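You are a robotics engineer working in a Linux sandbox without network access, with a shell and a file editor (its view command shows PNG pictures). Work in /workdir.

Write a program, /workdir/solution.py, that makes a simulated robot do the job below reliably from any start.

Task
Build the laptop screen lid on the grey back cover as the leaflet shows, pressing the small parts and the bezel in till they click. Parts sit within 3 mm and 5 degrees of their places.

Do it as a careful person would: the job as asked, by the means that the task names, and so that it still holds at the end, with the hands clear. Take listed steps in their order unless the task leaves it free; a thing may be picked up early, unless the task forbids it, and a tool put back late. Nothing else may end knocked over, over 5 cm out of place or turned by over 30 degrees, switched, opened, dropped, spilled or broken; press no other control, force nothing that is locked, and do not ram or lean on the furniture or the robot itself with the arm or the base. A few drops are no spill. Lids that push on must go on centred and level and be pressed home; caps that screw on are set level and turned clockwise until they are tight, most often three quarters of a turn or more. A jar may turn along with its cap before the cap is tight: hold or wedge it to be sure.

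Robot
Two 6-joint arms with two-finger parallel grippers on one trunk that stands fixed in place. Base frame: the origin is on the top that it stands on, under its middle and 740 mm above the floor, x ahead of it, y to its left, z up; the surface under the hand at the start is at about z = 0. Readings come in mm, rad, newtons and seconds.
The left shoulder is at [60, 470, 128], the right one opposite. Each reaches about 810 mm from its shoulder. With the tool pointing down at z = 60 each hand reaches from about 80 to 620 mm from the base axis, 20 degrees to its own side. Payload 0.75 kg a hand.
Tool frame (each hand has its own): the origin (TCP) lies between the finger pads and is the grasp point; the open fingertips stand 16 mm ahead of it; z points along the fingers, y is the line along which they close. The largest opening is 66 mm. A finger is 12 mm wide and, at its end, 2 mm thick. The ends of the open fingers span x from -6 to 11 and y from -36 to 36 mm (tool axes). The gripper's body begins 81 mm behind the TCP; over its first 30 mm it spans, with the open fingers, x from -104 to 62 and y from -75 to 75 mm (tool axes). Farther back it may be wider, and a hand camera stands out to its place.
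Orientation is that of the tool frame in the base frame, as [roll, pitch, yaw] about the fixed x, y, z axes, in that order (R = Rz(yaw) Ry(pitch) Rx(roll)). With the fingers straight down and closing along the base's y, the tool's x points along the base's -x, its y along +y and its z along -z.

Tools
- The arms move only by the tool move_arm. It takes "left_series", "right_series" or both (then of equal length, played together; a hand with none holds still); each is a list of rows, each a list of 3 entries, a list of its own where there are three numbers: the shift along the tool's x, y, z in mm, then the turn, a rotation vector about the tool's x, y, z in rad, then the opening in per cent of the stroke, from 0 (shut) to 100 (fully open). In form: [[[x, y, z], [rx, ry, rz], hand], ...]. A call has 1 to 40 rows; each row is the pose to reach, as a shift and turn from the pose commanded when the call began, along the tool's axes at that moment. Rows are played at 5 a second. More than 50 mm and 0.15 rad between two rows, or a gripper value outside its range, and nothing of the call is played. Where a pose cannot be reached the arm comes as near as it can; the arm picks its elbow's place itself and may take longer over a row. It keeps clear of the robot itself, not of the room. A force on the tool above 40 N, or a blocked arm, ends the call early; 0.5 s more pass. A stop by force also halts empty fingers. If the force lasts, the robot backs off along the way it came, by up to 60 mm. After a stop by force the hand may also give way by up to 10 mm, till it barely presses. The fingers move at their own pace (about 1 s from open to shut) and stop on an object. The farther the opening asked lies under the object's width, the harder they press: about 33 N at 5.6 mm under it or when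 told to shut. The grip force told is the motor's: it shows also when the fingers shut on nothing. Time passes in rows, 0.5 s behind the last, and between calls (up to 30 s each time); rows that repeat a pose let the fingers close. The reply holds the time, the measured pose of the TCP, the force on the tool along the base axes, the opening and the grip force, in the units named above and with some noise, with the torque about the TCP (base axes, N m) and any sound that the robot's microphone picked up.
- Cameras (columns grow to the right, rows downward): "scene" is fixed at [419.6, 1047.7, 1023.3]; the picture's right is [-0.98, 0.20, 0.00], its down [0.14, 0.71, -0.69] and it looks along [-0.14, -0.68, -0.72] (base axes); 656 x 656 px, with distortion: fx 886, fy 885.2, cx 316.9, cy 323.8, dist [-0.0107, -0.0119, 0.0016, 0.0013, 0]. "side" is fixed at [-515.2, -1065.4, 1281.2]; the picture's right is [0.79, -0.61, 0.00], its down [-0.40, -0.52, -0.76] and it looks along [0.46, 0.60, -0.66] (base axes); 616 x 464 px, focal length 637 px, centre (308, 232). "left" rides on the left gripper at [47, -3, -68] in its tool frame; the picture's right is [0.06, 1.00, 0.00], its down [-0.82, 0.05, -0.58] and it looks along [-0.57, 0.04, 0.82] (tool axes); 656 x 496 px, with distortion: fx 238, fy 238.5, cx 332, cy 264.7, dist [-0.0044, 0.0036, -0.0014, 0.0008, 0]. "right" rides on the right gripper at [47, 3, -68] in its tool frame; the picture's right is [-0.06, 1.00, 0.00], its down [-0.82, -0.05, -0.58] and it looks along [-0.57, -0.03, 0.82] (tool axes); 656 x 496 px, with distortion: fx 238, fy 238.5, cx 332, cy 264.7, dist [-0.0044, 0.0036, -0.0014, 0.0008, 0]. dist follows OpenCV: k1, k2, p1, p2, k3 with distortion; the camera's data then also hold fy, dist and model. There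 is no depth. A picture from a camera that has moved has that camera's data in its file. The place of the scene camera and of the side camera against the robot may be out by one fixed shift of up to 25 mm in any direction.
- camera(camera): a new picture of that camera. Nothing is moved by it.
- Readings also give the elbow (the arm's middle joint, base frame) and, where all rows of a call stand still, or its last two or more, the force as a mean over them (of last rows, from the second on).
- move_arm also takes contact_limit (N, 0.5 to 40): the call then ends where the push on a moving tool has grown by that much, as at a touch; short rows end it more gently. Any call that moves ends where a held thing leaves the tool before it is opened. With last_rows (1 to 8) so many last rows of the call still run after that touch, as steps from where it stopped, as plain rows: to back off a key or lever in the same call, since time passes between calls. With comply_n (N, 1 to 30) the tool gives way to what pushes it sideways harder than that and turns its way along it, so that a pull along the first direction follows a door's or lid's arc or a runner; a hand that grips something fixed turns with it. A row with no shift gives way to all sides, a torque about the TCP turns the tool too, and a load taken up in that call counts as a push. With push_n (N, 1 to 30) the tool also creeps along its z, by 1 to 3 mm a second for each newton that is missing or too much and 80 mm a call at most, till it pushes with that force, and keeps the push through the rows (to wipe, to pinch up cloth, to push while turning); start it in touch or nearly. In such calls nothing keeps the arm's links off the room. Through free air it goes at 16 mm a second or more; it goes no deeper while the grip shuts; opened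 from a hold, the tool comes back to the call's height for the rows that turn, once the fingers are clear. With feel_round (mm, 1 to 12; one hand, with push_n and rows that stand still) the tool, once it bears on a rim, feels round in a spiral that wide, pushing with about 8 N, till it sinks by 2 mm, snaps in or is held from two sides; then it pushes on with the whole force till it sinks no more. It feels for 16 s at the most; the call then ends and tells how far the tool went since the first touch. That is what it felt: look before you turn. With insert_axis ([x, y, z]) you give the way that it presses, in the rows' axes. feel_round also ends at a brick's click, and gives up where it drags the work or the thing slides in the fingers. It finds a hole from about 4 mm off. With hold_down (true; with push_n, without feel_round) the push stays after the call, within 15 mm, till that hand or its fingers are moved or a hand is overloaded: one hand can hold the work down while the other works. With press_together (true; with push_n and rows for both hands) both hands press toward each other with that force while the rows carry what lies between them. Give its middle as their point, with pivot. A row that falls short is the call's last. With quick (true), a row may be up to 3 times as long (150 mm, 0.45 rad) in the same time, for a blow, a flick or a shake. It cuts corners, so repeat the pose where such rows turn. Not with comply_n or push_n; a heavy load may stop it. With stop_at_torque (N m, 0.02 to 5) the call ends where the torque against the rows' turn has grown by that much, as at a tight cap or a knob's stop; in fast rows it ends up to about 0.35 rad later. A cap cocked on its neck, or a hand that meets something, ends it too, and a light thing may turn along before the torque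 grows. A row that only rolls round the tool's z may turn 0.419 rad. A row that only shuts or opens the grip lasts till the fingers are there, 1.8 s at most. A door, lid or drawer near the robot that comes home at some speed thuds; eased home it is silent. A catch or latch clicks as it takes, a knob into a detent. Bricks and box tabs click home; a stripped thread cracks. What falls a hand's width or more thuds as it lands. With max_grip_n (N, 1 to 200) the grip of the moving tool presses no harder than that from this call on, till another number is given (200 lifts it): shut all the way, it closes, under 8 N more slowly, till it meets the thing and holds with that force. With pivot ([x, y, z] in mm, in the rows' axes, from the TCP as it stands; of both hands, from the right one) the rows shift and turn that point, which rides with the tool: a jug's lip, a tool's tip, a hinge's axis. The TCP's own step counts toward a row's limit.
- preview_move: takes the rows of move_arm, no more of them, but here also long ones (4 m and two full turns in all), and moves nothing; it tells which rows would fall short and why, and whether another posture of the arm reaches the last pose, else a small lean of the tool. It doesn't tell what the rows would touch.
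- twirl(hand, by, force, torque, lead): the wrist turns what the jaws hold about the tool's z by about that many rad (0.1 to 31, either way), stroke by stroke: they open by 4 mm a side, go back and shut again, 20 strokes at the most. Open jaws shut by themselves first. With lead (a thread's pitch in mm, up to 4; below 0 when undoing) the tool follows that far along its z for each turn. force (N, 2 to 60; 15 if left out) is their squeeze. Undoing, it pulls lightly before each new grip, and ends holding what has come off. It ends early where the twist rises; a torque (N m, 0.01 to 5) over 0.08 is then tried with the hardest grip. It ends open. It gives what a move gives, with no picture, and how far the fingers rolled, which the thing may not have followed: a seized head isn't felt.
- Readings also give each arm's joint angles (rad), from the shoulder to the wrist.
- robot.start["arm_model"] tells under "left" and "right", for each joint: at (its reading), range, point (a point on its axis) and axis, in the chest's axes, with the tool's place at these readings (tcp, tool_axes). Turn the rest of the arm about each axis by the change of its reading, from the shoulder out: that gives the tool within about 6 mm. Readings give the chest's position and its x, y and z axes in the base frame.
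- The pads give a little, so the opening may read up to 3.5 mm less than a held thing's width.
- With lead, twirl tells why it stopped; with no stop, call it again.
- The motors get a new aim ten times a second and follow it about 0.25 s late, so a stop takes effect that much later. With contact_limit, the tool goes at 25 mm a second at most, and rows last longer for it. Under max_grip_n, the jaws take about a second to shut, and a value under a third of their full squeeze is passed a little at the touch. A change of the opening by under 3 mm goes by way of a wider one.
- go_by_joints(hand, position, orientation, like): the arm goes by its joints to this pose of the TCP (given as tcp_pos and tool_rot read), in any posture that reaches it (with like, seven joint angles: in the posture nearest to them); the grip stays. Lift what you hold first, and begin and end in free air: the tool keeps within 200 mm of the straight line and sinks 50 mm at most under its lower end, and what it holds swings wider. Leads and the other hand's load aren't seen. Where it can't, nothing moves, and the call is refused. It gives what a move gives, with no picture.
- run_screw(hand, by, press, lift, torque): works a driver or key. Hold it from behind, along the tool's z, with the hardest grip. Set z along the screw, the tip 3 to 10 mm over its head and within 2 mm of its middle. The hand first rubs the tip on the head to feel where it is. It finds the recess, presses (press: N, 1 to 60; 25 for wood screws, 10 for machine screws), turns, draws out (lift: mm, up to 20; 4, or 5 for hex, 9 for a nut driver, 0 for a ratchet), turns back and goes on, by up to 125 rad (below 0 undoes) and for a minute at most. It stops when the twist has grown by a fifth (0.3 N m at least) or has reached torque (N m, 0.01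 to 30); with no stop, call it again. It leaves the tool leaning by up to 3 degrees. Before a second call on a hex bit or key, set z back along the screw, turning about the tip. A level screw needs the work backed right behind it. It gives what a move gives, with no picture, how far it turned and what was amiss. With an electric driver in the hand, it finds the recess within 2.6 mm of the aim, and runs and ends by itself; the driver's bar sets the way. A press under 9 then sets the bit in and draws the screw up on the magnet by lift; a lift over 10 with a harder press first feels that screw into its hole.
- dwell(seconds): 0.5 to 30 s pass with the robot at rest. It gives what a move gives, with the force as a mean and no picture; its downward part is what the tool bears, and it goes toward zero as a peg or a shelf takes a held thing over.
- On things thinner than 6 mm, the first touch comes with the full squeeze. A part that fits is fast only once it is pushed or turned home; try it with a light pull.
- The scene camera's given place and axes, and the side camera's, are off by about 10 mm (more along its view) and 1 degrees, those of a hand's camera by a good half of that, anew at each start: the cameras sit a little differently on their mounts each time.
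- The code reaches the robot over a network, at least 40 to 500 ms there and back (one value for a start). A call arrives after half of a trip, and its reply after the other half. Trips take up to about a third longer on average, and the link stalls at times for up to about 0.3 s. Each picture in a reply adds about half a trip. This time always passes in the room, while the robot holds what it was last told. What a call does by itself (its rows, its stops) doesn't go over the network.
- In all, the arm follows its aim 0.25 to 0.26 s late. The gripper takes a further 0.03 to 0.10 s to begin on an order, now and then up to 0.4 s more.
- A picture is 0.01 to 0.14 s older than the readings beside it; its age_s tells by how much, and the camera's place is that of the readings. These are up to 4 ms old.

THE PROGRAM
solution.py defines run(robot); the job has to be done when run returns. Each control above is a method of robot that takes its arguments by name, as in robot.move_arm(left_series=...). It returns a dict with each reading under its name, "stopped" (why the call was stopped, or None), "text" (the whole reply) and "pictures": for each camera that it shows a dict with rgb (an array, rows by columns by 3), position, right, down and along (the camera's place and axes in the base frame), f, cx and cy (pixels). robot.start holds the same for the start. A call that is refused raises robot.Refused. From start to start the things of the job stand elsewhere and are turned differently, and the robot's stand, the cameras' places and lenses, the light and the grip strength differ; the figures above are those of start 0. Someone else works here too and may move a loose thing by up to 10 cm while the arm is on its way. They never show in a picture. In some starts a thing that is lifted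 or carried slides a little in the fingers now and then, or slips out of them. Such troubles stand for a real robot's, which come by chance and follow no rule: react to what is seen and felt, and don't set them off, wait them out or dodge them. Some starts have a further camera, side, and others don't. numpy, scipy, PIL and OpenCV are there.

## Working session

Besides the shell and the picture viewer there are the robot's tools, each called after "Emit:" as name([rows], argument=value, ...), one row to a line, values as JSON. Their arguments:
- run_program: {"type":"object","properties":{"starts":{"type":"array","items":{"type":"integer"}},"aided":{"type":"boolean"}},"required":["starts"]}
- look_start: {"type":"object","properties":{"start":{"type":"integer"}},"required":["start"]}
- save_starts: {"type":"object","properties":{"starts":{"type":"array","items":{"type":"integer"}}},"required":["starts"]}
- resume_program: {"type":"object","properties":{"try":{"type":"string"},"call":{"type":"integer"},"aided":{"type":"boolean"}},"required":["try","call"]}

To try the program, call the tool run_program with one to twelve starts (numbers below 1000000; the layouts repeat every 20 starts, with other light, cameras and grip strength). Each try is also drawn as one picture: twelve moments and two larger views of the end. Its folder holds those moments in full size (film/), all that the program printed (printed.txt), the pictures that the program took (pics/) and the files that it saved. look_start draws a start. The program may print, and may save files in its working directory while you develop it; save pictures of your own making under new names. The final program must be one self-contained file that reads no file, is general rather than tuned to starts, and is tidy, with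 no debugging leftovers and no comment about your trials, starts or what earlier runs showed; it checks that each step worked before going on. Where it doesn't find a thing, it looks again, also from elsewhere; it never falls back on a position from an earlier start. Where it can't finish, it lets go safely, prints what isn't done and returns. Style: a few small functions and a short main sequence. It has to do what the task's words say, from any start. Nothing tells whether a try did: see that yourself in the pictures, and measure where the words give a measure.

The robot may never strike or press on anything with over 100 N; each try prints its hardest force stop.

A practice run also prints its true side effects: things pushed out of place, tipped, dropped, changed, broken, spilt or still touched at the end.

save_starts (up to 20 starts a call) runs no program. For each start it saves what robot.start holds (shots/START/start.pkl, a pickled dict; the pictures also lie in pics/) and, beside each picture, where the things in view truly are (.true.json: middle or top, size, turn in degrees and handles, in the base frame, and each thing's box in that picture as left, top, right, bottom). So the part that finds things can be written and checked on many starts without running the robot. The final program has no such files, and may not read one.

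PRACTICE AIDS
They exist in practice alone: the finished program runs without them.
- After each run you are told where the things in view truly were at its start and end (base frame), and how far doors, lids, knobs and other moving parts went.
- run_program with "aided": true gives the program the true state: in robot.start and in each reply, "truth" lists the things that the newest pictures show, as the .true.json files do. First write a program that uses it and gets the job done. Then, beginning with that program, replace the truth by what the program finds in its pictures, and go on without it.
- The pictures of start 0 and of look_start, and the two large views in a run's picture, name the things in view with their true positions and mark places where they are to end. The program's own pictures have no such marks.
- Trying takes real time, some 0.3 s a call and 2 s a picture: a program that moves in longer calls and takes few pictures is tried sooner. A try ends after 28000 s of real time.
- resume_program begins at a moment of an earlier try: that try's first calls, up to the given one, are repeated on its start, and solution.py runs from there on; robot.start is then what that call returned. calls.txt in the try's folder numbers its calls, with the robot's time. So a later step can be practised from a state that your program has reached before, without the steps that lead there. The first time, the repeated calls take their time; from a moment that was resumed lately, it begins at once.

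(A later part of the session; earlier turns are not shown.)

```bash
cd /workdir && cat src/35_things.py src/40_kinematics.py src/42_room.py src/45_arm.py
```

```text
# ---------------------------------------------------------------- the things of the job

BEIGE, GREY, FOIL, FOAM, MAT = (180, 175, 170), (80, 80, 92), (170, 170, 175), (45, 45, 50), (75, 110, 145)
BLACK, SILVER, CREAM = (35, 35, 38), (160, 160, 165), (190, 185, 170)
SATIN, GLASS = (62, 62, 68), (44, 44, 48)  # black, but glossy: either may show brighter than the other
COPPER, GOLD, RED, PINK = (205, 125, 60), (170, 135, 50), (175, 45, 45), (205, 85, 125)
GREEN, BLUE, WHITE = (35, 95, 65), (30, 80, 150), (205, 205, 210)
STEEL = (-2, -2, -2)  # mirrors its surroundings, so it may show in any colour
FLOOR = 9.  # the inside of the cover, above the table
BOTH = (1, -1)

ORDER = ('left hinge', 'right hinge', 'aerial', 'aerial', 'microphone', 'webcam', 'catch', 'clip', 'clip',
         'panel', 'bezel', 'cap', 'cap', 'bumper', 'bumper')
# length, width, height and the seats (x, y, z) on the cover
SMALL_PARTS = {
    'aerial': (36, 9, 6, [(91.4, 85.3, FLOOR), (91.4, -85.3, FLOOR)]),
    'microphone': (16, 9, 6, [(91.4, 46.1, FLOOR)]),
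    'webcam': (54, 9, 6, [(91.4, 0, FLOOR)]),
    'catch': (12, 9, 6, [(91.4, -46.1, FLOOR)]),
    'clip': (18, 12, 7, [(-88.6, 55, FLOOR), (-88.6, -55, FLOOR)]),
    'cap': (30, 13, 8, [(-110.2, 112, FLOOR + 3), (-110.2, -112, FLOOR + 3)]),
    'bumper': (16, 7, 8, [(90, 126, FLOOR + 5), (90, -126, FLOOR + 5)]),
}


def cover_boxes():
    def raised(x0, x1, y0, y1, height, colour=GREY):
        return x0, x1, y0, y1, FLOOR, FLOOR + height, colour
    boxes = [(-102.5, 102.5, -145, 145, 5.7, FLOOR, GREY), raised(-50, 60, -85, 85, .2, FOIL),
             raised(99.5, 102.5, -145, 145, 2), raised(-102.5, -99.5, -104, 104, 2)]
    for s in BOTH:
        boxes += [raised(x, x + 12, s * 91, s * 102, 1.2, COPPER) for x in (-30, 30)]
        boxes += [raised(x, x + 24.8, s * 107.6, s * 128.4, 1.6, FOAM) for x in (-67.3, 47.7)]
        boxes += [raised(-89.9, -87.3, s * y - 1.3, s * y + 1.3, 5, GOLD) for y in (100.2, 124.2)]
        boxes += [raised(-102.5, 102.5, s * 142, s * 145, 2), raised(-102.5, -99.5, s * 120, s * 145, 2),
                  raised(82.8, 84.8, s * 105, s * 119, 5.2), raised(-76.4, -77.8, s * 71, s * 85, 5.2),
                  raised(30, 54, s * 134.6, s * 137, 5.2)]
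    for length, width, _, seats in SMALL_PARTS.values():
        a, b = width / 2 + 1.35, length / 2 + 1.35
        for (x, y, z), s in itertools.product(seats, BOTH):
            if z == FLOOR:
                boxes += [raised(x + s * a, x + s * (a + .7), y - b + 1, y + b - 1, 1.9),
                          raised(x - a + 1, x + a - 1, y + s * b, y + s * (b + .7), 1.9)]
    return boxes


def nest_shape():
    """The nest with the cover in it. The slopes from its fences down to the cover show no edges."""
    boxes, slopes = [(-113.2, 113.2, -155.7, 155.7, .7, 5.7, BEIGE)], []
    for s in BOTH:
        boxes += [(s * 104.7, s * 109.5, -65.2, 65.2, 5.7, 9.5, BEIGE), (-46.3, 46.3, s * 147.2, s * 151.9, 5.7, 9.5, BEIGE)]
        slopes += [(s * 102.5, s * 104.7, -65.2, 65.2, 5.7, 9.4, GREY), (-46.3, 46.3, s * 145, s * 147.2, 5.7, 9.4, GREY)]
    return Shape(boxes + cover_boxes(), 3.5, rounded=slopes)


def hinge_shape(s):
    """The left (s = 1) or right hinge, with its origin between the two holes."""
    return Shape([(-7.9, 7.9, -s * 19.8, s * 27.8, 0, 1.7, STEEL), (-18, -7.9, -6, 6, 0, 1, STEEL),
                  (-36, -23, -11, 11, 0, .8, STEEL), (7.9, 105.5, s * 24, s * 27.8, 0, 5.2, STEEL)], 1.5,
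                 rounded=[(-25, -16, -13, 13, .5, 8.5, STEEL)], rings=[(0, 12, 1.7, 2.4), (0, -12, 1.7, 2.4)])


def panel_shape():
    return Shape([(-79, 79, -134, 134, 0, 2.9, SILVER), (-69.3, 76.3, -131, 131, 2.9, 3, GLASS),
                  (-79, -69.3, -110.5, 110.5, 2.9, 3, CREAM)]
                 + [(-9, 15, s * 84.5, s * 86.1, 3, 22, BLUE) for s in BOTH], 2.5)


def bezel_shape():
    plates, skirts = [(-101, -69.8, -143.5, 143.5), (75.8, 101, -117.7, 117.7)], []
    for s in BOTH:
        plates += [(-69.8, 75.8, s * 128.8, s * 143.5), (75.8, 101, s * 134.3, s * 143.5),
                   (75.8, 86.1, s * 117.7, s * 134.3), (93.8, 101, s * 117.7, s * 134.3)]
        skirts += [(s * 101, s * 102.5, -145, 145), (-101, 101, s * 143.5, s * 145)]
    return Shape([(*plate, 8.5, 9, SATIN) for plate in plates] + [(*skirt, 2.6, 9, SATIN) for skirt in skirts], 2.5)


def small_shape(kind, colour, *marks, rings=()):
    """A small part, with marks (x0, x1, y0, y1, colour) on its top. Its rounded edges make it look a little smaller."""
    length, width, height = np.subtract(SMALL_PARTS[kind][:3], (.4, .4, .2))
    return Shape([(-width / 2, width / 2, -length / 2, length / 2, .2, height, colour)]
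                 + [(*mark[:4], height, height + .05, mark[4]) for mark in marks], rings=rings)


SHAPES = {
    'nest': nest_shape(),
    'tapes and pads': Shape([box for box in cover_boxes() if box[6] in (COPPER, FOAM)], 3.5),
    'left hinge': hinge_shape(1), 'right hinge': hinge_shape(-1), 'panel': panel_shape(), 'bezel': bezel_shape(),
    'aerial': small_shape('aerial', BLACK, (-3.8, 3.8, -16.7, 16.7, COPPER)),
    'webcam': small_shape('webcam', GREEN, (-3, 3, 10, 22, FOIL), (-3, 3, -22, -10, FOIL), (-4, 4, -4, 4, FOAM)),
    'microphone': small_shape('microphone', PINK, rings=[(0, 0, 5.8, 1.5)]), 'catch': small_shape('catch', GOLD),
    'clip': small_shape('clip', WHITE), 'cap': small_shape('cap', BLACK), 'bumper': small_shape('bumper', RED),
    'long bar': Shape([(-7.5, 7.5, -110, 110, 0, 12, BEIGE)], 2.5),
    'short bar': Shape([(-7.5, 7.5, -60, 60, 0, 12, BEIGE)], 2.5),
    'leaflet': Shape([(0, 328, -210, 210, -3, 0, WHITE)], 6),
    'mat': Shape([(-140, 140, -200, 200, -1, 0, MAT)], 100),
}
# ---------------------------------------------------------------- the arm's build and its calibration

SIDES = {'left': 1, 'right': -1}
UPPER_ARM, ELBOW_OFFSET, FOREARM, HAND = np.hypot(59.55, 300), np.arctan2(59.55, 300), 300., 199.75
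REACH = 600.6  # of the wrist, from the shoulder
LOWEST = np.array([-2.9, -1.7, .47, -1.5, .25, -2.97])
HIGHEST = np.array([2.9, 1.17, 2.95, 1.5, 2.14, 2.97])
# The tips' frame in the tool's: between the fingertips, z up the fingers, the camera on the side of -x.
TIPS = pose((2, 0, 16), np.diag([-1., 1., -1.]))
WRIST = carry(inv(TIPS), (0, 0, -HAND))
# Straight edges in a finger's outline, and convex pieces that cover it (tool frame, y from its pad).
FINGER_EDGES = np.array([[(15.9, 21.5, -29.4), (7.1, .9, 16.5)], [(7.1, -.2, 16.5), (-3.05, -.2, 16.4)],
                         [(-3.05, -.2, 16.4), (-27.4, 6.5, -49.8)], [(6.75, 4.95, -33.5), (8.7, 5.9, -43.5)],
                         [(11.2, 6.1, -45.5), (16.8, 6.7, -51.4)], [(9.9, 7.15, -54.85), (16.5, 7.15, -54.8)]])
FINGER_PIECES = [
    [(7.6, -.4, 16.7), (7.6, 1.4, 16.7), (-3.6, -.4, 16.7), (19.5, 28, -44), (19, 5, -44), (-30, 6, -56), (-30, 28, -56)],
    [(x, y, z) for y in (6, 22.5) for x, z in ((18, -39), (25, -48), (27.5, -53), (26, -59), (20, -62), (-25, -62))],
    [(x, y, z) for y in (5, 22.5) for x in (21, -25) for z in (-58, -72)]]


def joint_frames(shoulder, joints):
    """The axes of the six joints, a point on each, and the pose of the tool."""
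    waist = rot_z(joints[0])
    forearm = waist @ rot_y(joints[1] + joints[2])
    wrist = forearm @ rot_z(joints[3])
    hand = wrist @ rot_y(joints[4]) @ rot_z(joints[5])
    elbow_at = shoulder + UPPER_ARM * (waist @ rot_y(joints[1] + ELBOW_OFFSET))[:, 2]
    wrist_at = elbow_at + FOREARM * forearm[:, 2]
    axes = np.array([UP, waist[:, 1], waist[:, 1], forearm[:, 2], wrist[:, 1], hand[:, 2]])
    return axes, np.array([shoulder, shoulder, elbow_at] + [wrist_at] * 3), pose(wrist_at + HAND * hand[:, 2], hand)


def tool_pose(shoulder, joints):
    return joint_frames(shoulder, joints)[2]


def joint_angles(shoulder, tool):
    """The joint angles for a pose of the tool; beyond its reach the arm is stretched toward it, at its height."""
    wrist = tool[:3, 3] - HAND * tool[:3, 2] - shoulder
    height = np.clip(wrist[2], -REACH, REACH)
    out = np.clip(norm(wrist[:2]), 10, np.sqrt(REACH ** 2 - height ** 2))
    waist, slope, far = np.arctan2(wrist[1], wrist[0]), np.arctan2(out, height), np.hypot(out, height)
    upper = slope - np.arccos((UPPER_ARM ** 2 + far ** 2 - FOREARM ** 2) / (2 * UPPER_ARM * far)) - ELBOW_OFFSET
    fore = slope + np.arccos((FOREARM ** 2 + far ** 2 - UPPER_ARM ** 2) / (2 * FOREARM * far))
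    hand = rot_y(-fore) @ rot_z(-waist) @ tool[:3, :3]
    return np.array([waist, upper, fore - upper, np.arctan2(hand[1, 2], hand[0, 2]),
                     np.arccos(np.clip(hand[2, 2], -1, 1)), np.arctan2(hand[2, 1], -hand[2, 0])])


def joint_effects(shoulder, joints, point):
    """How a point that rides on the hand shifts, and the hand turns, with each joint (6 x 6)."""
    axes, places, _ = joint_frames(shoulder, joints)
    return np.vstack([np.cross(axes, point - places).T, axes.T])


def finger_edges(opening, motion):
    ends = np.vstack([((FINGER_EDGES + [0, opening / 2, 0]) * [1, s, 1])[:, ::s] for s in BOTH])
    spans = ends[:, 1] - ends[:, 0]
    points = (ends[:, :1] + np.linspace(.1, .9, 16)[:, None] * spans[:, None]).reshape(-1, 3)
    return Edges(carry(motion, points), np.repeat(spans / 20, 16, 0) @ motion[:3, :3].T, -np.ones(points.shape),
                 np.ones(len(points)), np.repeat(np.arange(len(ends)), 16))


def find_mount(pictures, told, opening):
    """The camera's pose in the tips' frame, from the fingers' outline in the mean of some pictures."""
    view = View({**pictures[0], 'rgb': np.mean([p['rgb'] for p in pictures], 0)}, told)
    fit = best_fit(view, lambda motion: finger_edges(opening, motion), told[:3, 3], spread_of(8, 8, .012, .012),
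                   120, (30, 15, 8, 4))
    return inv(fit.motion @ TIPS) @ told


class Calibration:
    """Where the fingertips truly are at given readings: the joints, the base and the hand are each a little off."""

    LIKELY = np.array([.025, .012, .015, .05, .05, .05, 15, 15, 4, 2, 2, 1.5, .012, .012, .012])

    def __init__(self, shoulder):
        self.shoulder, self.errors, self.samples = shoulder, np.zeros(15), []

    def hand(self):
        return TIPS @ pose(self.errors[9:12], rot(self.errors[12:]))

    def tips(self, joints):
        return tool_pose(self.shoulder + self.errors[6:9], joints + self.errors[:6]) @ self.hand()

    def joints(self, tips):
        return joint_angles(self.shoulder + self.errors[6:9], tips @ inv(self.hand())) - self.errors[:6]

    def effects(self, joints, point):
        return joint_effects(self.shoulder + self.errors[6:9], joints + self.errors[:6], point)

    def learn(self, joints, tips, spread):
        """Takes in a pose of the tips, seen with that covariance, and fits the errors anew."""
        play = self.effects(joints, tips[:3, 3]) * [.003, .001, .0015, .005, .004, .003]
        spread = spread + play @ play.T + np.diag(np.square([.4, .4, .4, .002, .002, .002]))
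        self.samples = [s for s in self.samples if norm(s[0] - joints) > .1] + [(joints, tips, inv(spread))]
        for _ in range(4 if len(self.samples) < 12 else 1):
            information, pull = np.diag(self.LIKELY ** -2), -self.errors * self.LIKELY ** -2
            for angles, seen, weight in self.samples:
                model = self.tips(angles)
                miss = difference(seen, model)
                slopes = np.hstack([self.effects(angles, model[:3, 3]), np.eye(6, 3), np.kron(np.eye(2), model[:3, :3])])
                weighted = slopes.T @ weight / np.sqrt(1 + miss @ weight @ miss / 12)
                information, pull = information + weighted @ slopes, pull + weighted @ miss
            self.errors = self.errors + np.linalg.solve(information, pull)
# ---------------------------------------------------------------- the room that the robot takes up

def rod(start, end, radius):
    """Balls (x, y, z, radius) along a line."""
    count = int(norm(np.subtract(end, start)) / radius) + 2
    return np.c_[np.linspace(start, end, count), np.full(count, radius)]


def carry_balls(frame, balls):
    return np.c_[carry(frame, balls[:, :3]), balls[:, 3]]


@functools.lru_cache(None)
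def finger_balls(opening):
    """Balls that fill the fingers, in the tips' frame."""
    balls = []
    for z, s in itertools.product((.9, 3, 6, 10, 15, 22, 31, 43), BOTH):
        radius = .75 + .16 * z
        balls += [(x, s * (opening / 2 + .1 * z + radius), z, radius)
                  for x in np.linspace(radius - 5 - .2 * z, 5 + .37 * z - radius, 5)]
    return np.array(balls)


HAND_BALLS = np.vstack([rod((x, -58, 114), (x, 58, 114), 20) for x in (-18, 18)] + [
    rod((2, -40, 68), (2, 40, 68), 24), rod((-52, 0, 98), (-45, 0, 125), 25), rod((45, 0, 124), (82, 0, 124), 28),
    rod((45, 0, 142), (70, 0, 142), 26), rod((0, 0, 160), (0, 0, 216), 45)])
MAST_BALLS = np.vstack([rod((0, 0, 0), (0, 0, 65), 50), rod((0, 0, 90), (-220, 0, 520), 25)])


def link_balls(shoulder, joints):
    """Balls that fill the forearm and the upper arm."""
    places = joint_frames(shoulder, joints)[1]
    return np.vstack([rod((places[1] + places[2]) / 2, places[2], 42), rod(places[2], places[3], 36)])


def base_balls(shoulder):
    foot = shoulder * [1, 1, 0]
    rim = [[*(foot + rot_z(angle) @ [95, 0, 0]), 25] for angle in np.arange(0, 6.28, .26)]
    return np.vstack([rod(foot, shoulder - 20 * UP, 75), rod(foot, foot - [150, 0, 0], 68), rim])


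def gap_to_bodies(balls, bodies):
    """The least distance from the balls to the (shape, pose) bodies."""
    return min([(shape.distances(carry(inv(frame), balls[:, :3])) - balls[:, 3]).min() for shape, frame in bodies],
               default=np.inf)


def gap_to_balls(balls, others):
    return (cdist(balls[:, :3], others[:, :3]) - balls[:, 3:] - others[:, 3]).min()
# ---------------------------------------------------------------- driving the soft arms

WIDEST = 66.
STIFFNESS = np.array([78, 135, 190, 70, 54, 30]) * 1e3  # N mm a rad
JOINT_CHOICES = [np.array(choice) for choice in itertools.product((False, True), repeat=6) if any(choice)]


class Trouble(Exception):
    """A step did not work as it should."""


class Arm:
    """One arm. Poses are those of its fingertips, as the calibration and the last look tell them."""

    def __init__(self, robot, side, sounds):
        self.robot, self.side, self.sign, self.sounds = robot, side, SIDES[side], sounds
        self.shoulder = np.add(robot.start['chest position'], robot.start['arm_model'][side]['point'][1]).round()
        self.calibration = Calibration(self.shoulder)
        self.local = np.zeros(6)  # what the last look found beyond the calibration
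        self.bias = np.zeros(6)  # what the joints' aims need beyond their known sag
        self.opening = WIDEST
        self.read(robot.start)
        self.commanded, self.in_step = self.tool, False
        picture = robot.start['pictures'][side]
        axes = Rotation.from_matrix(np.array([picture['right'], picture['down'], picture['along']]).T).as_matrix()
        self.mount = inv(self.tool @ TIPS) @ pose(picture['position'], axes)

    def read(self, reply):
        turn = Rotation.from_euler('xyz', reply[self.side + '_tool_rot']).as_matrix()
        self.tool = pose(reply[self.side + '_tcp_pos'], turn)
        self.joints = joint_angles(self.shoulder, self.tool)
        self.width, self.reply = reply[self.side + '_width'], reply
        self.listen(reply)

    def listen(self, reply):
        for heard in re.findall('heard: (.*)', reply['text']):
            self.sounds += re.findall('snap|pop', heard)

    def tips(self, joints=None):
        model = self.calibration.tips(self.joints if joints is None else joints)
        return nudge(self.local, model[:3, 3]) @ model

    def joints_for(self, tips):
        return self.calibration.joints(nudge(-self.local, tips[:3, 3]) @ tips)

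    def reaches(self, tips, margin=0.):
        joints = self.joints_for(tips)
        return bool(np.all((joints > LOWEST + margin) & (joints < HIGHEST - margin)))

    def correct(self, tips):
        """Takes this as the true pose of the tips, till they travel elsewhere."""
        self.local = difference(tips, self.calibration.tips(self.joints))

    def snapshot(self):
        reply = self.robot.camera(camera=self.side)
        self.listen(reply)
        return reply['pictures'][self.side]

    def view(self, picture=None, joints=None):
        view = View(picture or self.snapshot(), self.tips(joints) @ self.mount)
        tool = view.camera @ inv(TIPS @ self.mount)
        for piece, s in itertools.product(FINGER_PIECES, BOTH):
            corners = view.project(carry(tool, np.add(piece, [0, self.width / 2, 0]) * [1, s, 1]))
            cv2.fillConvexPoly(view.free, cv2.convexHull(corners.round().astype('i4')), 0)
        view.free = cv2.erode(view.free, np.ones((5, 5), 'u1'))
        return view

    def aim(self, joints, heading=0.):
        """The command that leaves the joints at these angles when they come there with that heading."""
        forearm = np.sin(joints[1] + joints[2])
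        lever = np.sin(joints[1] + ELBOW_OFFSET) + forearm / 2
        sag = np.array([0, 17 * lever, 11 * forearm, 0, 0, 0])
        friction = np.array([6, 6.5 + 6 * max(lever, 0), 8, 3.5, 3.5, 5])
        return joints + self.bias + (friction * heading - sag) / 1e3

    def play(self, aims, **options):
        """Sends the joints' aims as rows, with more rows between those that lie too far apart."""
        poses = [self.commanded]
        for aim in aims:
            last, step = poses[-1], difference(tool_pose(self.shoulder, aim), poses[-1])
            count = int(max(norm(step[:3]) / 48, norm(step[3:]) / .145)) + 1
            poses += [nudge(step * (k + 1) / count, last[:3, 3]) @ last for k in range(count)]
        for first in range(1, len(poses), 40):
            batch = poses[first:first + 40]
            steps = [inv(self.commanded) @ goal for goal in batch]
            rows = [[s[:3, 3].tolist(), rot_vector(s).tolist(), 100 * self.opening / WIDEST] for s in steps]
            self.read(self.robot.move_arm(**{self.side + '_series': rows}, **options))
            self.commanded = batch[-1]
            if self.reply['stopped'] or 'out of reach' in self.reply['text']:
                self.commanded, self.in_step = self.tool, False
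                raise Trouble(f'the {self.side} arm was stopped: {self.reply["stopped"] or "out of reach"}')

    def resync(self):
        """Makes the commanded pose a known one. The hand has to be in free air."""
        goal = tool_pose(self.shoulder, self.aim(self.joints))
        try:
            self.read(self.robot.go_by_joints(
                hand=self.side, position=goal[:3, 3].tolist(), like=list(self.reply[self.side + '_joint angles']),
                orientation=Rotation.from_matrix(goal[:3, :3]).as_euler('xyz').tolist()))
            self.commanded, self.bias, self.in_step = goal, np.zeros(6), not self.reply['stopped']
        except self.robot.Refused as refusal:
            print(refusal)

    def follow(self, path, pace=1.):
        """Moves through a list of joint angles, starting and stopping softly."""
        path = np.vstack([self.joints, np.clip(path, LOWEST, HIGHEST)])
        tools = [tool_pose(self.shoulder, joints) for joints in path]
        steps = [difference(b, a) for a, b in zip(tools, tools[1:])]
        marks = np.cumsum([0] + [max(norm(s[:3]) / 45, norm(s[3:]) / .14, 1e-6) / pace for s in steps])
        count = int(marks[-1]) + 4
        speeds = np.minimum(np.minimum(np.arange(count) + 1, np.arange(count)[::-1] * .8 + .4) / 2.4, 1)
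        stops = np.cumsum(speeds) / speeds.sum() * marks[-1]
        rows = np.array([np.interp(np.r_[0, stops], marks, joint) for joint in path.T]).T
        aims, heading = [], np.zeros(6)
        for before, joints in zip(rows, rows[1:]):
            heading = np.clip(heading + (joints - before) / .002, -1, 1)
            aims.append(self.aim(joints, heading))
        self.play(aims + [aims[-1], self.aim(path[-1])])

    def line(self, start, goal):
        """Joint angles along the straight way between two poses of the tips."""
        step = difference(goal, start)
        count = int(norm(step[:3]) / 15) + 1
        return [self.joints_for(nudge(step * (k + 1) / count, start[:3, 3]) @ start) for k in range(count)]

    def swing(self, start, goal, radius=None):
        """Joint angles for a swing round the shoulder, with the wrist drawn to that radius on the way if one is given."""
        ends = []
        for tips in (start, goal):
            wrist, yaw = carry(tips, WRIST) - self.shoulder, yaw_of(tips)
            bearing = np.arctan2(wrist[1], wrist[0])
            ends.append([norm(wrist[:2]), bearing, tips[2, 3], wrap(yaw - bearing), *rot_vector(rot_z(-yaw) @ tips[:3, :3])])
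        corners = [ends[0]] + [[radius or end[0]] + end[1:] for end in ends] + [ends[1]]
        path = []
        for a, b in zip(corners, corners[1:]):
            count = int(norm(np.subtract(b, a) * [1, 500, 1, 120, 200, 200, 0]) / 25) + 2
            for out, bearing, height, roll, *lean in np.linspace(a, b, count)[1:]:
                turn = rot_z(bearing + roll) @ rot(lean)
                place = self.shoulder + rot_z(bearing)[:, 0] * out - turn @ WRIST
                path.append(self.joints_for(pose((*place[:2], height), turn)))
        return path

    def outward(self, radius, bearing, height, roll=0.):
        """A pose of the tips, pointing down. Its bearing from the shoulder counts away from the robot's middle."""
        return flat(*self.shoulder[:2], 0, self.sign * bearing) @ flat(radius, 0, height, self.sign * roll)

    def glide(self, goal, pace=.5):
        self.follow(self.line(self.tips(), goal), pace)

    def settle(self, goal, tolerance, tries, above=0., at=np.eye(4)):
        """Nudges the arm till the frame at, which rides on the tips, is within the tolerances of the goal,
        or that far above it on the arc along which the shoulder lets it down. Tells whether it got there.

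        Each joint that is moved stops a little off, so as few and as short levers are moved as will do.
        """
        for remaining in range(tries, -1, -1):
            now = self.tips() @ at
            effects = self.calibration.effects(self.joints, now[:3, 3])
            arc, weights = effects[:, 1] / -effects[2, 1], np.eye(6)
            weights[:, 2] += arc * [1, 1, 0, 1, 1, 1] * (above > 0)
            weights /= np.array(tolerance)[:, None]
            miss, effects = weights @ (difference(goal, now) - above * arc), weights @ effects
            if abs(miss).max() < 1 or not remaining:
                return abs(miss).max() < 1
            options = []
            for choice in JOINT_CHOICES:
                step = np.zeros(6)
                step[choice] = np.linalg.lstsq(effects[:, choice], miss, rcond=None)[0]
                options.append((norm(miss - effects @ step) ** 2 + norm(effects[:, choice] * .001) ** 2, tuple(step)))
            step = np.array(min(options)[1])
            wanted = self.joints + step
            self.play([self.aim(wanted, np.sign(step))] * 2 + [self.aim(wanted)])
            #> DBG.log.append((self.side, wanted, step, self.joints, self.bias.copy()))
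            self.bias = .95 * self.bias + np.clip(.2 * (wanted - self.joints), -.003, .003)

    def press(self, depth, force):
        """Lets the shoulder sink by depth and then bears down with about that force."""
        tips = self.tips()[:3, 3]
        effects = self.calibration.effects(self.joints, tips)
        shoulder = np.eye(6)[1]
        sunk = [self.aim(self.joints + shoulder * share * depth / -effects[2, 1], shoulder) for share in (.3, .7, 1)]
        self.play(sunk + [sunk[-1] - share * force * effects[2] / STIFFNESS for share in (.2, .5, 1, 1)])

    def relax(self):
        self.play([self.aim(self.joints)] * 2)

    def grip(self, opening):
        self.opening = float(np.clip(opening, 0, WIDEST))
        still = [[[0, 0, 0], [0, 0, 0], 100 * self.opening / WIDEST]] * 2
        self.read(self.robot.move_arm(**{self.side + '_series': still}))
        if self.reply['stopped']:
            self.commanded, self.in_step = self.tool, False
```

```bash
cd /workdir && cat src/50_search.py src/60_bench.py src/65_survey.py
```

```text
# ---------------------------------------------------------------- searching pictures for things

ANY = (-180, 180)
# hue (degrees), saturation and brightness against the ground, and the least score of a sighting
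LOOKS = {
    'left hinge': (ANY, (0, .3), (-.6, 9), .2), 'right hinge': (ANY, (0, .3), (-.6, 9), .2),
    'aerial': ((5, 62), (.2, 1), ANY, .2), 'microphone': ((-50, -7.5), (.3, 1), ANY, .25),
    'webcam': (ANY, (0, 1), ANY, .28), 'catch': ((28, 66), (.22, 1), ANY, .3),
    'clip': (ANY, (0, .2), (.15, 9), .43), 'cap': (ANY, (0, .55), (-9, -.1), .36),
    'bumper': ((-7.5, 11), (.35, 1), ANY, .2),
    'long bar': (ANY, (0, .22), (.1, 9), .2), 'short bar': (ANY, (0, .22), (.1, 9), .42),
}


class TopView:
    """A view as from straight above: rows run along x and columns along y, scale mm apart, at one height.

    Cells that the fingers or the hiding bodies cover are not free.
    """

    def __init__(self, view, height, scale, hiding):
        eye, ray = view.camera[:3, 3], view.rays(view.centre[None] * [1, .8])[0]
        above = max(eye[2] - height, 40)
        half = min(1.15 * above, 400)
        self.scale, self.corner = scale, np.r_[eye[:2] + ray[:2] * above / max(-ray[2], .3) - half, height]
        self.cells = np.indices((int(2 * half / scale),) * 2).transpose(1, 2, 0)
        self.places = self.corner + self.cells @ np.eye(2, 3) * scale
        pixels = view.project(self.places).astype('f4')
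        blurred = cv2.GaussianBlur(view.smooth, (0, 0), .35 * scale * view.focal[0] / above)
        self.rgb = cv2.remap(blurred, pixels, None, cv2.INTER_LINEAR, borderMode=cv2.BORDER_REPLICATE)
        self.free = cv2.erode(cv2.remap(view.free, pixels, None, cv2.INTER_NEAREST), np.ones((3, 3), 'u1'))
        for shape, frame in hiding:
            for low, high in zip(shape.low - [4, 4, 0], shape.high + [4, 4, 0]):
                rays = carry(frame, list(itertools.product(*zip(low, high)))) - eye
                shadow = (eye + rays * above / np.maximum(-rays[:, 2:], 5) - self.corner) / scale
                cv2.fillConvexPoly(self.free, cv2.convexHull(shadow[:, 1::-1].round().astype('i4')), 0)
        slopes = cv2.Sobel(self.rgb, -1, 0, 1) + 1j * cv2.Sobel(self.rgb, -1, 1, 0)
        edges = np.square(slopes / (self.rgb.mean(2, keepdims=True) + 25)).sum(2)
        # complex numbers whose size tells how clear an edge is, and whose angle is twice its normal's
        self.edges = edges / (abs(edges) + .35) * self.free

    def clutter(self):
        """The cells where edges meet at an angle: things have corners, the borders of mats run straight."""
        real, imaginary, size = (cv2.blur(part, (11, 11)) for part in (self.edges.real, self.edges.imag, abs(self.edges)))
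        return size - np.hypot(real, imaginary) > .1

    def contrasts(self):
        """For each cell: how clearly it stands out from the ground round it (0 to 1), and how much brighter it is."""
        neutral = 255 * (self.cells.sum(2, keepdims=True) % 2)
        ground = cv2.medianBlur(np.where(self.free[..., None], self.rgb, neutral).astype('u1'), 41)
        change = np.log((self.rgb + 15) / (ground.astype('f4') + 15))
        brightness = change.mean(2)
        contrast = np.hypot(brightness, 1.5 * norm(change - brightness[..., None], axis=2))
        return np.clip((contrast - .07) / .14, 0, 1) * self.free, brightness


@functools.lru_cache(None)
def outline(kind, scale):
    """The edge points that a thing shows from straight above, and the directions of its edges there."""
    blank = {'rgb': np.zeros((400, 400, 3)), 'f': 5000 / scale, 'cx': 200, 'cy': 200}
    edges = visible_edges(View(blank, pose((0, 0, 5000), rot_x(np.pi))), [(SHAPES[kind], np.eye(4))])
    return edges.points, np.arctan2(edges.along[:, 1], edges.along[:, 0])


def match_large(view, kind, hiding, height, yaws):
    """The best (score, pose) matches of a large thing's outline in the view, if its underside is at that height."""
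    points, directions = outline(kind, 4.)
    top = TopView(view, height + np.median(points[:, 2]), 4., hiding)
    half = int(norm(points, axis=1).max() / top.scale) + 3
    best, best_yaw = np.zeros(top.free.shape, 'f4'), np.zeros(top.free.shape)
    for yaw in yaws:
        cells = (points @ rot_z(yaw).T / top.scale + half).round().astype(int)
        stencil = np.zeros((2 * half + 1,) * 2, 'c8')
        np.add.at(stencil, (cells[:, 0], cells[:, 1]), -np.exp(2j * (yaw + directions)) / len(cells))
        layers = (top.edges.real, stencil.real), (top.edges.imag, stencil.imag), (top.free / np.float32(-4), abs(stencil))
        score = sum(cv2.filter2D(layer, -1, weights, borderType=cv2.BORDER_CONSTANT) for layer, weights in layers)
        best_yaw[score > best] = yaw
        best = np.maximum(best, score)
    peaks = (best == cv2.dilate(best, np.ones((9, 9)))) & (best > .03)
    matches = sorted(zip(best[peaks], top.places[peaks], best_yaw[peaks]), key=lambda match: -match[0])
    return [(score, flat(*place[:2], height, yaw)) for score, place, yaw in matches[:2]]


def find_large(views, kind, hiding):
    """The nest, the panel or the bezel and the view that shows it best, or (None, None)."""
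    height, yaws, turns, least = ((0, np.arange(-20, 21, 2.5), [0], .45) if kind == 'nest' else
                                  (12, np.arange(0, 180, 3), [0, np.pi], .62))
    matches = [(*match, view) for view in views for match in match_large(view, kind, hiding, height, rad(yaws))]
    found = [(0, None, None)]
    for (_, frame, view), turn in itertools.product(sorted(matches, key=lambda match: -match[0])[:5], turns):
        thing = Thing(kind, frame @ flat(0, 0, 0, turn), spread_of(6, 8, .05, .04))
        fit = thing.measure(view, hiding, 4, (16, 8, 4, 3), 0)
        #> say('  large', kind, view.n, round(fit.score, 2), round(fit.support), showp(thing.pose))
        if fit.score > least and fit.support > 120:
            found.append((fit.score * np.sqrt(fit.support), thing, view))
    return max(found, key=lambda entry: entry[0])[1:]


@functools.lru_cache(None)
def small_stencil(kind):
    """Some points inside a small thing and on its outline, with the directions there. A hinge's arm counts less."""
    shape, dice = SHAPES[kind], np.random.default_rng(0)
    points, directions = outline(kind, 1.5)
    anywhere = dice.uniform(shape.low.min(0), shape.high.max(0), (2000, 3))
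    weights = np.maximum(norm(points, axis=1), 35 if 'hinge' in kind else 200) ** -2
    chosen = dice.choice(len(points), 70, len(points) < 70, weights / weights.sum())
    return anywhere[shape.distances(anywhere, 2) == 0][:30], points[chosen], directions[chosen]


def match_small(top, kind, likeness):
    """The best (score, pose) matches of a small thing, at the cells whose colour is like its own."""
    inside, rim, directions = small_stencil(kind)
    likely = (cv2.blur(likeness, (3, 3) if kind in SMALL_PARTS else (7, 7)) > .55) & (top.cells.sum(2) % 2 == 0)
    centres, places, likeness = np.flatnonzero(likely)[:, None], top.places[likely], likeness + .4 * (top.free == 0)
    yaws = np.arange(0, 2 * np.pi if 'hinge' in kind else np.pi, max(3 / SHAPES[kind].size[1], .04))
    scores = []
    for yaw in yaws:
        on_rim, within = (centres + (points @ rot_z(yaw).T / top.scale).round().astype(int) @ [len(likely), 1, 0]
                          for points in (rim, inside))
        agreement = (top.edges.take(on_rim, mode='clip') @ -np.exp(-2j * (yaw + directions)).astype('c8')).real
        scores.append(agreement / len(rim) * likeness.take(within, mode='clip').mean(1))
    best, best_yaw, matches = np.max(scores, 0), yaws[np.argmax(scores, 0)], []
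    while len(matches) < 3 and best.max(initial=0) > LOOKS[kind][3]:
        frame = flat(*places[best.argmax(), :2], 0, best_yaw[best.argmax()])
        matches.append((best.max(), frame))
        best = best * (Thing(kind, frame).gaps(places) > 8)
    return matches


def come_to_rest(thing, supports, eye):
    """Slides a thing seen at the bench's height toward the eye, till it lies on the supports."""
    sky = thing.place + 5000 * UP
    height = 5000 * (1 - np.median(np.minimum(trace(supports, sky, thing.points() * [1, 1, 0] - sky)[0], 1)))
    thing.pose = pose((eye - thing.place) * height / eye[2]) @ thing.pose


def find_small(view, kinds, hiding, others, allowed, supports=()):
    """The things of these kinds that the view shows at the allowed places, on the bench or on the supports."""
    top = TopView(view, 5, 1.5, hiding)
    stands_out, brightness = top.contrasts()
    stands_out *= allowed(top.places.reshape(-1, 3)).reshape(stands_out.shape)
    hue, saturation, _ = cv2.split(cv2.cvtColor(top.rgb / 255, cv2.COLOR_RGB2HSV))
    found = []
    for kind in kinds:
        likeness, (*ranges, least) = stands_out, LOOKS[kind]
        for values, (low, high) in zip((wrap(hue, 360), saturation, brightness), ranges):
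            likeness = likeness * (values >= low) * (values <= high)
        if 'hinge' in kind:  # it may mirror the bench so well that only its holes and rims stand out
            likeness = cv2.dilate(likeness, np.ones((9, 9)))
        for score, frame in match_small(top, kind, likeness):
            thing = Thing(kind, frame, spread_of(3, .7, .005, .06))
            come_to_rest(thing, supports, view.camera[:3, 3])
            thing.clarity = score * thing.measure(view, others, 1, (6, 3), 0).score / least
            found += [thing] * bool(thing.clarity > 1)
    return found
# ---------------------------------------------------------------- what is known of the bench

LARGE = ('panel', 'bezel')


def overlap(one, other):
    """Whether two sightings claim the same room."""
    if norm(one.place - other.place) > 220:
        return False
    return any((a.gaps(carry(b.pose, small_stencil(b.kind)[0])) < 2).mean() > .25 or
               (a.kind == b.kind and norm(a.place - b.place) < 14) for a, b in ((one, other), (other, one)))


class Bench:
    """The two arms and the things round them. The nest, as it was first seen, fixes the frame for all."""

    def __init__(self, robot):
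        self.sounds = []  # the snaps and pops heard with the present part
        self.arms = [Arm(robot, side, self.sounds) for side in SIDES]
        self.nest = self.move = self.hold = None
        self.loose, self.built, self.scenery = [], [], []
        self.clues = []  # places worth a look when something is missing
        self.astray = None  # the kind of a part that got out of the fingers and may lie on top of others
        self.failed = []  # the moves that went wrong with the present part
        self.covered = {}  # for the panel and the bezel: their first place, and the points they have covered all along
        self.strange = np.zeros((0, 4))  # balls over things that are no part of the job

    def other(self, arm):
        return self.arms[arm is self.arms[0]]

    def clicked(self):
        return self.sounds[-1:] == ['snap']

    def sightings(self, *kinds):
        return sorted((thing for thing in self.loose if thing.kind in kinds), key=lambda thing: -thing.clarity)

    def credible(self, kind):
        """The sightings that are clear enough to be tried again, after the moves that failed on them."""
        return [thing for thing in self.sightings(kind) if kind in LARGE or
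                thing.clarity * .75 ** sum(norm(move.origin[:3, 3] - thing.place) < 15 for move in self.failed) >= 1]

    def things(self, but=None):
        return [thing for thing in [self.nest] + self.built + self.loose + self.scenery if thing not in (None, but)]

    def bodies(self):
        return self.things() + [(SHAPES['mat'], self.nest.pose)]

    def pillars(self):
        return np.vstack([MAST_BALLS, self.strange] + [base_balls(arm.shoulder) for arm in self.arms])

    def is_over_lid(self, place):
        return self.nest.spans(place[None], 10)[0]

    def holds_place(self, places):
        """Whether things of the job can lie at these places."""
        beside_nest = abs(carry(inv(self.nest.pose), places)[..., :2] + [50, 0]) < [350, 580]
        clear = [norm(places[..., :2] - arm.shoulder[:2], axis=-1) > 118 for arm in self.arms]
        return beside_nest.all(-1) & np.all(clear, 0) & (norm(places[..., :2], axis=-1) > 50) & (places[..., 0] > -30)

    def get_bearings(self, arm, view, joints, doubt=1., tries=1, least=(.5, 50)):
        """Where the tips were in the view, by the lid in it, or None. The arm's calibration learns from it."""
        tips, lid = view.camera @ inv(arm.mount), [self.nest] + self.built
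        spread = spread_of(2, 1, .008, .008) * doubt ** 2
        fit = fit_bodies(view, lid, [body for body in self.bodies() if body not in lid], tips[:3, 3], spread, tries,
                         (20, 10, 5, 3) if doubt > 1 else (12, 6, 3))
        #> note_fix(self, arm, view, fit, tips)
        if fit.score < least[0] or fit.support < least[1]:
            return None
        if fit.support > 140:
            arm.calibration.learn(joints, inv(fit.motion) @ tips, inv(inv(fit.spread) - .9 * inv(spread)))
        return inv(fit.motion) @ tips

    def look(self, arm, sure=False):
        """A new view from the hand, with the hand's pose put right by the lid. With sure, the lid has to show."""
        view = arm.view()
        if self.hold:
            self.hold.follow()
        least = (.3, 15) if sure else (.42, 50) if self.is_over_lid(arm.tips()[:3, 3]) else (.6, 100)
        tips = self.get_bearings(arm, view, arm.joints, 1, 3 if sure else 1, least)
        if tips is None and sure:
            tips = self.get_bearings(arm, view, arm.joints, 2, 12)
            if tips is None:
                raise Trouble('the lid does not show as it should')
        if tips is not None:
            arm.correct(tips)
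            view.camera = tips @ arm.mount
        if self.hold:
            self.hold.follow()
        return view

    def measure(self, thing, views, tries):
        """Fits the thing to one view after the other, and tells the mean score."""
        scores = []
        for view in views:
            scores.append(thing.measure(view, self.bodies(), tries).score)
            thing.loosen(np.diag([.3, 3, .7, .004, .002, .001]) ** 2, thing.place)  # a view along the lid tells little of y
        return np.mean(scores)

    def check_large(self, view):
        """Follows the loose panel and bezel in the view, and forgets one that has gone from its place."""
        for thing in self.sightings(*LARGE):
            thing.loosen(spread_of(2.5, 1, .006, .006), view.camera[:3, 3])
            fit = thing.measure(view, self.bodies(), 3, least=.62)
            if 0 < fit.score < .3 and fit.support > 80 * fit.score:
                self.forget(thing)

    def find_on_top(self, view, kind):
        """The things of a kind that lie on the lid, the panel or the bezel."""
        supports = [thing for thing in self.things() if thing.kind in LARGE + ('nest',)]
        hiding = [thing for thing in self.built if thing.kind not in LARGE] + [(SHAPES['tapes and pads'], self.nest.pose)]
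        return find_small(view, [kind], hiding, supports,
                          lambda places: np.any([thing.spans(places, 8) for thing in supports], 0), supports)

    def notice(self, views):
        """Takes in the things that the views show. Of sightings that claim the same room, the clearest stays."""
        for kind in LARGE:
            if not any(thing.kind == kind for thing in self.things()):
                self.loose += filter(None, find_large([v for v in views if v.camera[2, 3] > 160], kind, self.scenery)[:1])
        large = [thing for thing in self.things() if thing.kind in LARGE]
        hiding, fresh = [self.nest] + self.built + self.scenery + large, []
        kinds = [kind for kind in LOOKS if kind not in ORDER or kind in ORDER[len(self.built):]]
        for view in views:
            fresh += find_small(view, kinds, hiding, large, self.holds_place)
            if self.astray in LOOKS:
                fresh += self.find_on_top(view, self.astray)
        fresh.sort(key=lambda thing: -thing.clarity)
        for thing in self.sightings(*LOOKS):
            again = next((new for new in fresh if new.kind == thing.kind and overlap(new, thing)), None)
            if again:
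                thing.pose, thing.spread, thing.clarity = again.pose, again.spread, max(thing.clarity, again.clarity)
        kept = []
        for thing in sorted(self.sightings(*LOOKS) + fresh, key=lambda thing: -thing.clarity):
            if not any(overlap(thing, other) for other in kept):
                kept.append(thing)
        self.loose = self.sightings(*LARGE) + kept
        #> note_loose(self, views)

    def forget(self, thing):
        self.loose.remove(thing)
        self.clues.append(thing.place)

    def clearance(self, arm, path):
        """How near the hand and its load come to anything along a path of joint angles."""
        riding, load = np.vstack([finger_balls(round(arm.opening))[::2], HAND_BALLS]), None
        if self.hold and self.hold.arm is arm:
            load = self.hold.thing
            points = carry(self.hold.grip @ inv(load.pose), load.points(60))
            riding = np.vstack([riding, np.c_[points, .04 * norm(points, axis=1)]])
        other = self.other(arm)
        pillars, things = np.vstack([self.pillars(), carry_balls(other.tips(), HAND_BALLS)]), self.things(load)
        stations = [carry_balls(arm.tips(joints), riding) for joints in path]
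        beside = [gap_to_balls(balls, pillars) for balls in stations]
        unavoidable = max(20 - min(beside[0], beside[-1]), 0) if load else 0
        return min([min(beside) + unavoidable] + [gap_to_bodies(balls, things) for balls in stations])

    def travel(self, arm, goal, pace=1.):
        """Takes the tips to the goal: up, round the shoulder as low as is safe, and down."""
        arm.local = np.zeros(6)
        start, ways = arm.tips(), []
        for height, radius in ((45, None), (65, None), (45, 380), (65, 380), (105, None), (105, 380), (170, 330)):
            first, last = (pose(UP * max(height - end[2, 3], 0)) @ end for end in (start, goal))
            swing = arm.swing(first, last, radius)
            ways.append((self.clearance(arm, swing) - len(ways) / 2, arm.line(start, first) + swing + arm.line(last, goal)))
            if ways[-1][0] > 16:
                break
        #> say('travel', arm.side, showp(goal), np.round([way[0] for way in ways]))
        arm.follow(max(ways, key=lambda way: way[0])[1], pace)

    def park(self, arm):
        rest = arm.outward(215, 0, 200)
        if norm(arm.tips()[:3, 3] - rest[:3, 3]) > 60:
            self.travel(arm, rest @ flat(0, 0, 0, np.clip(-arm.joints[5], -1.6, 1.6)))

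    def go(self, arm, goal, pace=1.):
        self.park(self.other(arm))
        self.travel(arm, goal, pace)
# ---------------------------------------------------------------- looking round

# radius, height and bearings (degrees) of the tips for a look over the bench
SURVEY = ((215, 212, (-25, -85)), (365, 212, (-85, -50, -15)), (500, 190, (5, -22, -48, -75)))
PLACE_WIDTH = 800.  # from one work place on the bench to the next
# places over the nest (y toward the arm's side), yaw and lean (degrees) from which an arm is calibrated
CALIBRATION_POSES = ((-20, 60, 170, 0, 15), (-30, 110, 130, -80, 0), (40, 100, 90, -160, 10), (-70, 20, 90, 0, -10),
                     (0, 80, 110, 70, 10))


def sweep(bench, arm, offset=0., roll=0.):
    """Pictures of the arm's side of the bench, each with its joint angles."""
    shots = []
    arm.opening = WIDEST
    for radius, height, bearings in SURVEY:
        for bearing in bearings:
            bench.go(arm, arm.outward(radius, rad(bearing + offset), height, roll))
            shots.append((arm.snapshot(), arm.joints))
    return shots


def find_nest(bench, arm, shots):
    """Finds the nest in the arm's pictures, with more from higher up if need be, and sets the arm's frame by it."""
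    for further in ((380, -60, 270, 1), (440, -70, 230, -.7), (450, -45, 230, -1.5), None):
        ahead = [(arm.view(*shot), shot[1]) for shot in shots if abs(arm.tips(shot[1])[1, 3]) < 220]
        views = [view for view, _ in ahead]
        nest, view = find_large(views, 'nest', list(filter(None, find_large(views, 'panel', [])[:1])))
        if nest:
            bench.nest = bench.nest or Thing('nest', flat(*nest.place[:2], 0, yaw_of(nest.pose)))
            joints = dict(ahead)[view]
            return arm.calibration.learn(joints, bench.nest.pose @ inv(nest.pose) @ arm.tips(joints), spread_of(4, 3, .015, .005))
        if further:
            bench.go(arm, arm.outward(further[0], rad(further[1]), *further[2:]))
            shots.append((arm.snapshot(), arm.joints))
    raise Trouble('the back cover was not found')


def calibrate(bench, arm, shots=()):
    """Looks at the nest from several sides to learn the arm's errors, and uses earlier shots too."""
    close = []
    for x, y, z, yaw, lean in CALIBRATION_POSES:
        turn = rot_z(rad(arm.sign * yaw)) @ rot_y(rad(lean))
        poses = (bench.nest.pose @ pose((x, arm.sign * (y + nearer), z), turn) for nearer in range(0, 200, 25))
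        for tips in itertools.islice((tips for tips in poses if arm.reaches(tips, .1)), 1):
            bench.go(arm, tips)
            close.append((arm.snapshot(), arm.joints))
    for doubt, tries, used in ((3, 10, close), (1, 2, close + list(shots))):
        for picture, joints in used:
            view = arm.view(picture, joints)
            bench.check_large(view)
            bench.get_bearings(arm, view, joints, doubt, tries)


def find_leaflet(bench, views):
    """A leaflet leans behind each work place. The hands keep off them, and their pictures are not taken for parts."""
    leaflet = Thing('leaflet', bench.nest.pose @ pose((190, 0, 0), rot_y(rad(-54))), spread_of(12, 2, .01, .03))
    for view in sorted(views, key=lambda view: -view.shows(leaflet.points()).sum())[:3]:
        leaflet.measure(view, [], 8, (16, 8, 4))
        leaflet.loosen(spread_of(3, 1, .005, .005), leaflet.place)
    bench.scenery = [Thing('leaflet', leaflet.pose @ pose((0, y, 0))) for y in (0, PLACE_WIDTH, -PLACE_WIDTH)]


def get_to_know(bench):
    """Looks over the bench with both arms, calibrates them on the nest and notes what lies about."""
    shots = {}
    for arm in bench.arms:
        arm.resync()
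    for arm in bench.arms:
        shots[arm] = sweep(bench, arm)
        arm.mount = find_mount([picture for picture, _ in shots[arm]], TIPS @ arm.mount, arm.width)
        find_nest(bench, arm, shots[arm])
        if not bench.sightings('panel'):
            bench.loose += filter(None, find_large([arm.view(*shot) for shot in shots[arm]], 'panel', [])[:1])
        calibrate(bench, arm, shots[arm])
    views = [arm.view(*shot) for arm in bench.arms for shot in shots[arm]]
    find_leaflet(bench, views)
    bench.notice(views)


def view_from_above(bench, place, height=230., number=0):
    """A view down on the place by the arm that gets the best one; each number looks from another side."""
    options = []
    for arm, roll, lean in itertools.product(bench.arms, (0, 1.3, -1.3, 2.6, -2.6), (0, .3, -.3)):
        bearing = np.arctan2(*(place - arm.shoulder)[1::-1])
        turn = rot_z(bearing + roll) @ rot_y(lean)
        eye = place * [1, 1, 0] + turn @ rot_y(-.2) @ UP * height
        tips = arm.calibration.tips(np.clip(arm.joints_for(pose(eye - turn @ arm.mount[:3, 3], turn)), LOWEST + .1, HIGHEST - .1))
        cost = norm((tips @ arm.mount)[:3, 3] - eye) / 15 + norm(place - arm.shoulder) / 200 + 3 * abs(lean)
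        cost += abs(roll - (0, 1.3, -1.3)[number % 3]) + max(25 - bench.clearance(arm, [arm.joints_for(tips)]), 0)
        options.append((cost, arm, tips))
    _, arm, tips = min(options, key=lambda option: option[0])
    arm.opening = WIDEST
    bench.go(arm, tips)
    view = bench.look(arm)
    bench.check_large(view)
    return view


def follow_clues(bench, kind, count=1):
    """Looks where things lay before, the latest first, till so many of that kind are seen."""
    while bench.clues and len(bench.credible(kind)) < count:
        place = bench.clues.pop()
        for number in range(3):
            if len(bench.credible(kind)) < count:
                bench.notice([view_from_above(bench, place, 300 if kind in LARGE else 250, number)])


def look_everywhere(bench, kind, roll):
    for arm in bench.arms:
        if not bench.credible(kind):
            views = [arm.view(*shot) for shot in sweep(bench, arm, 8, roll)]
            for view in views:
                bench.check_large(view)
            bench.notice(views)
```

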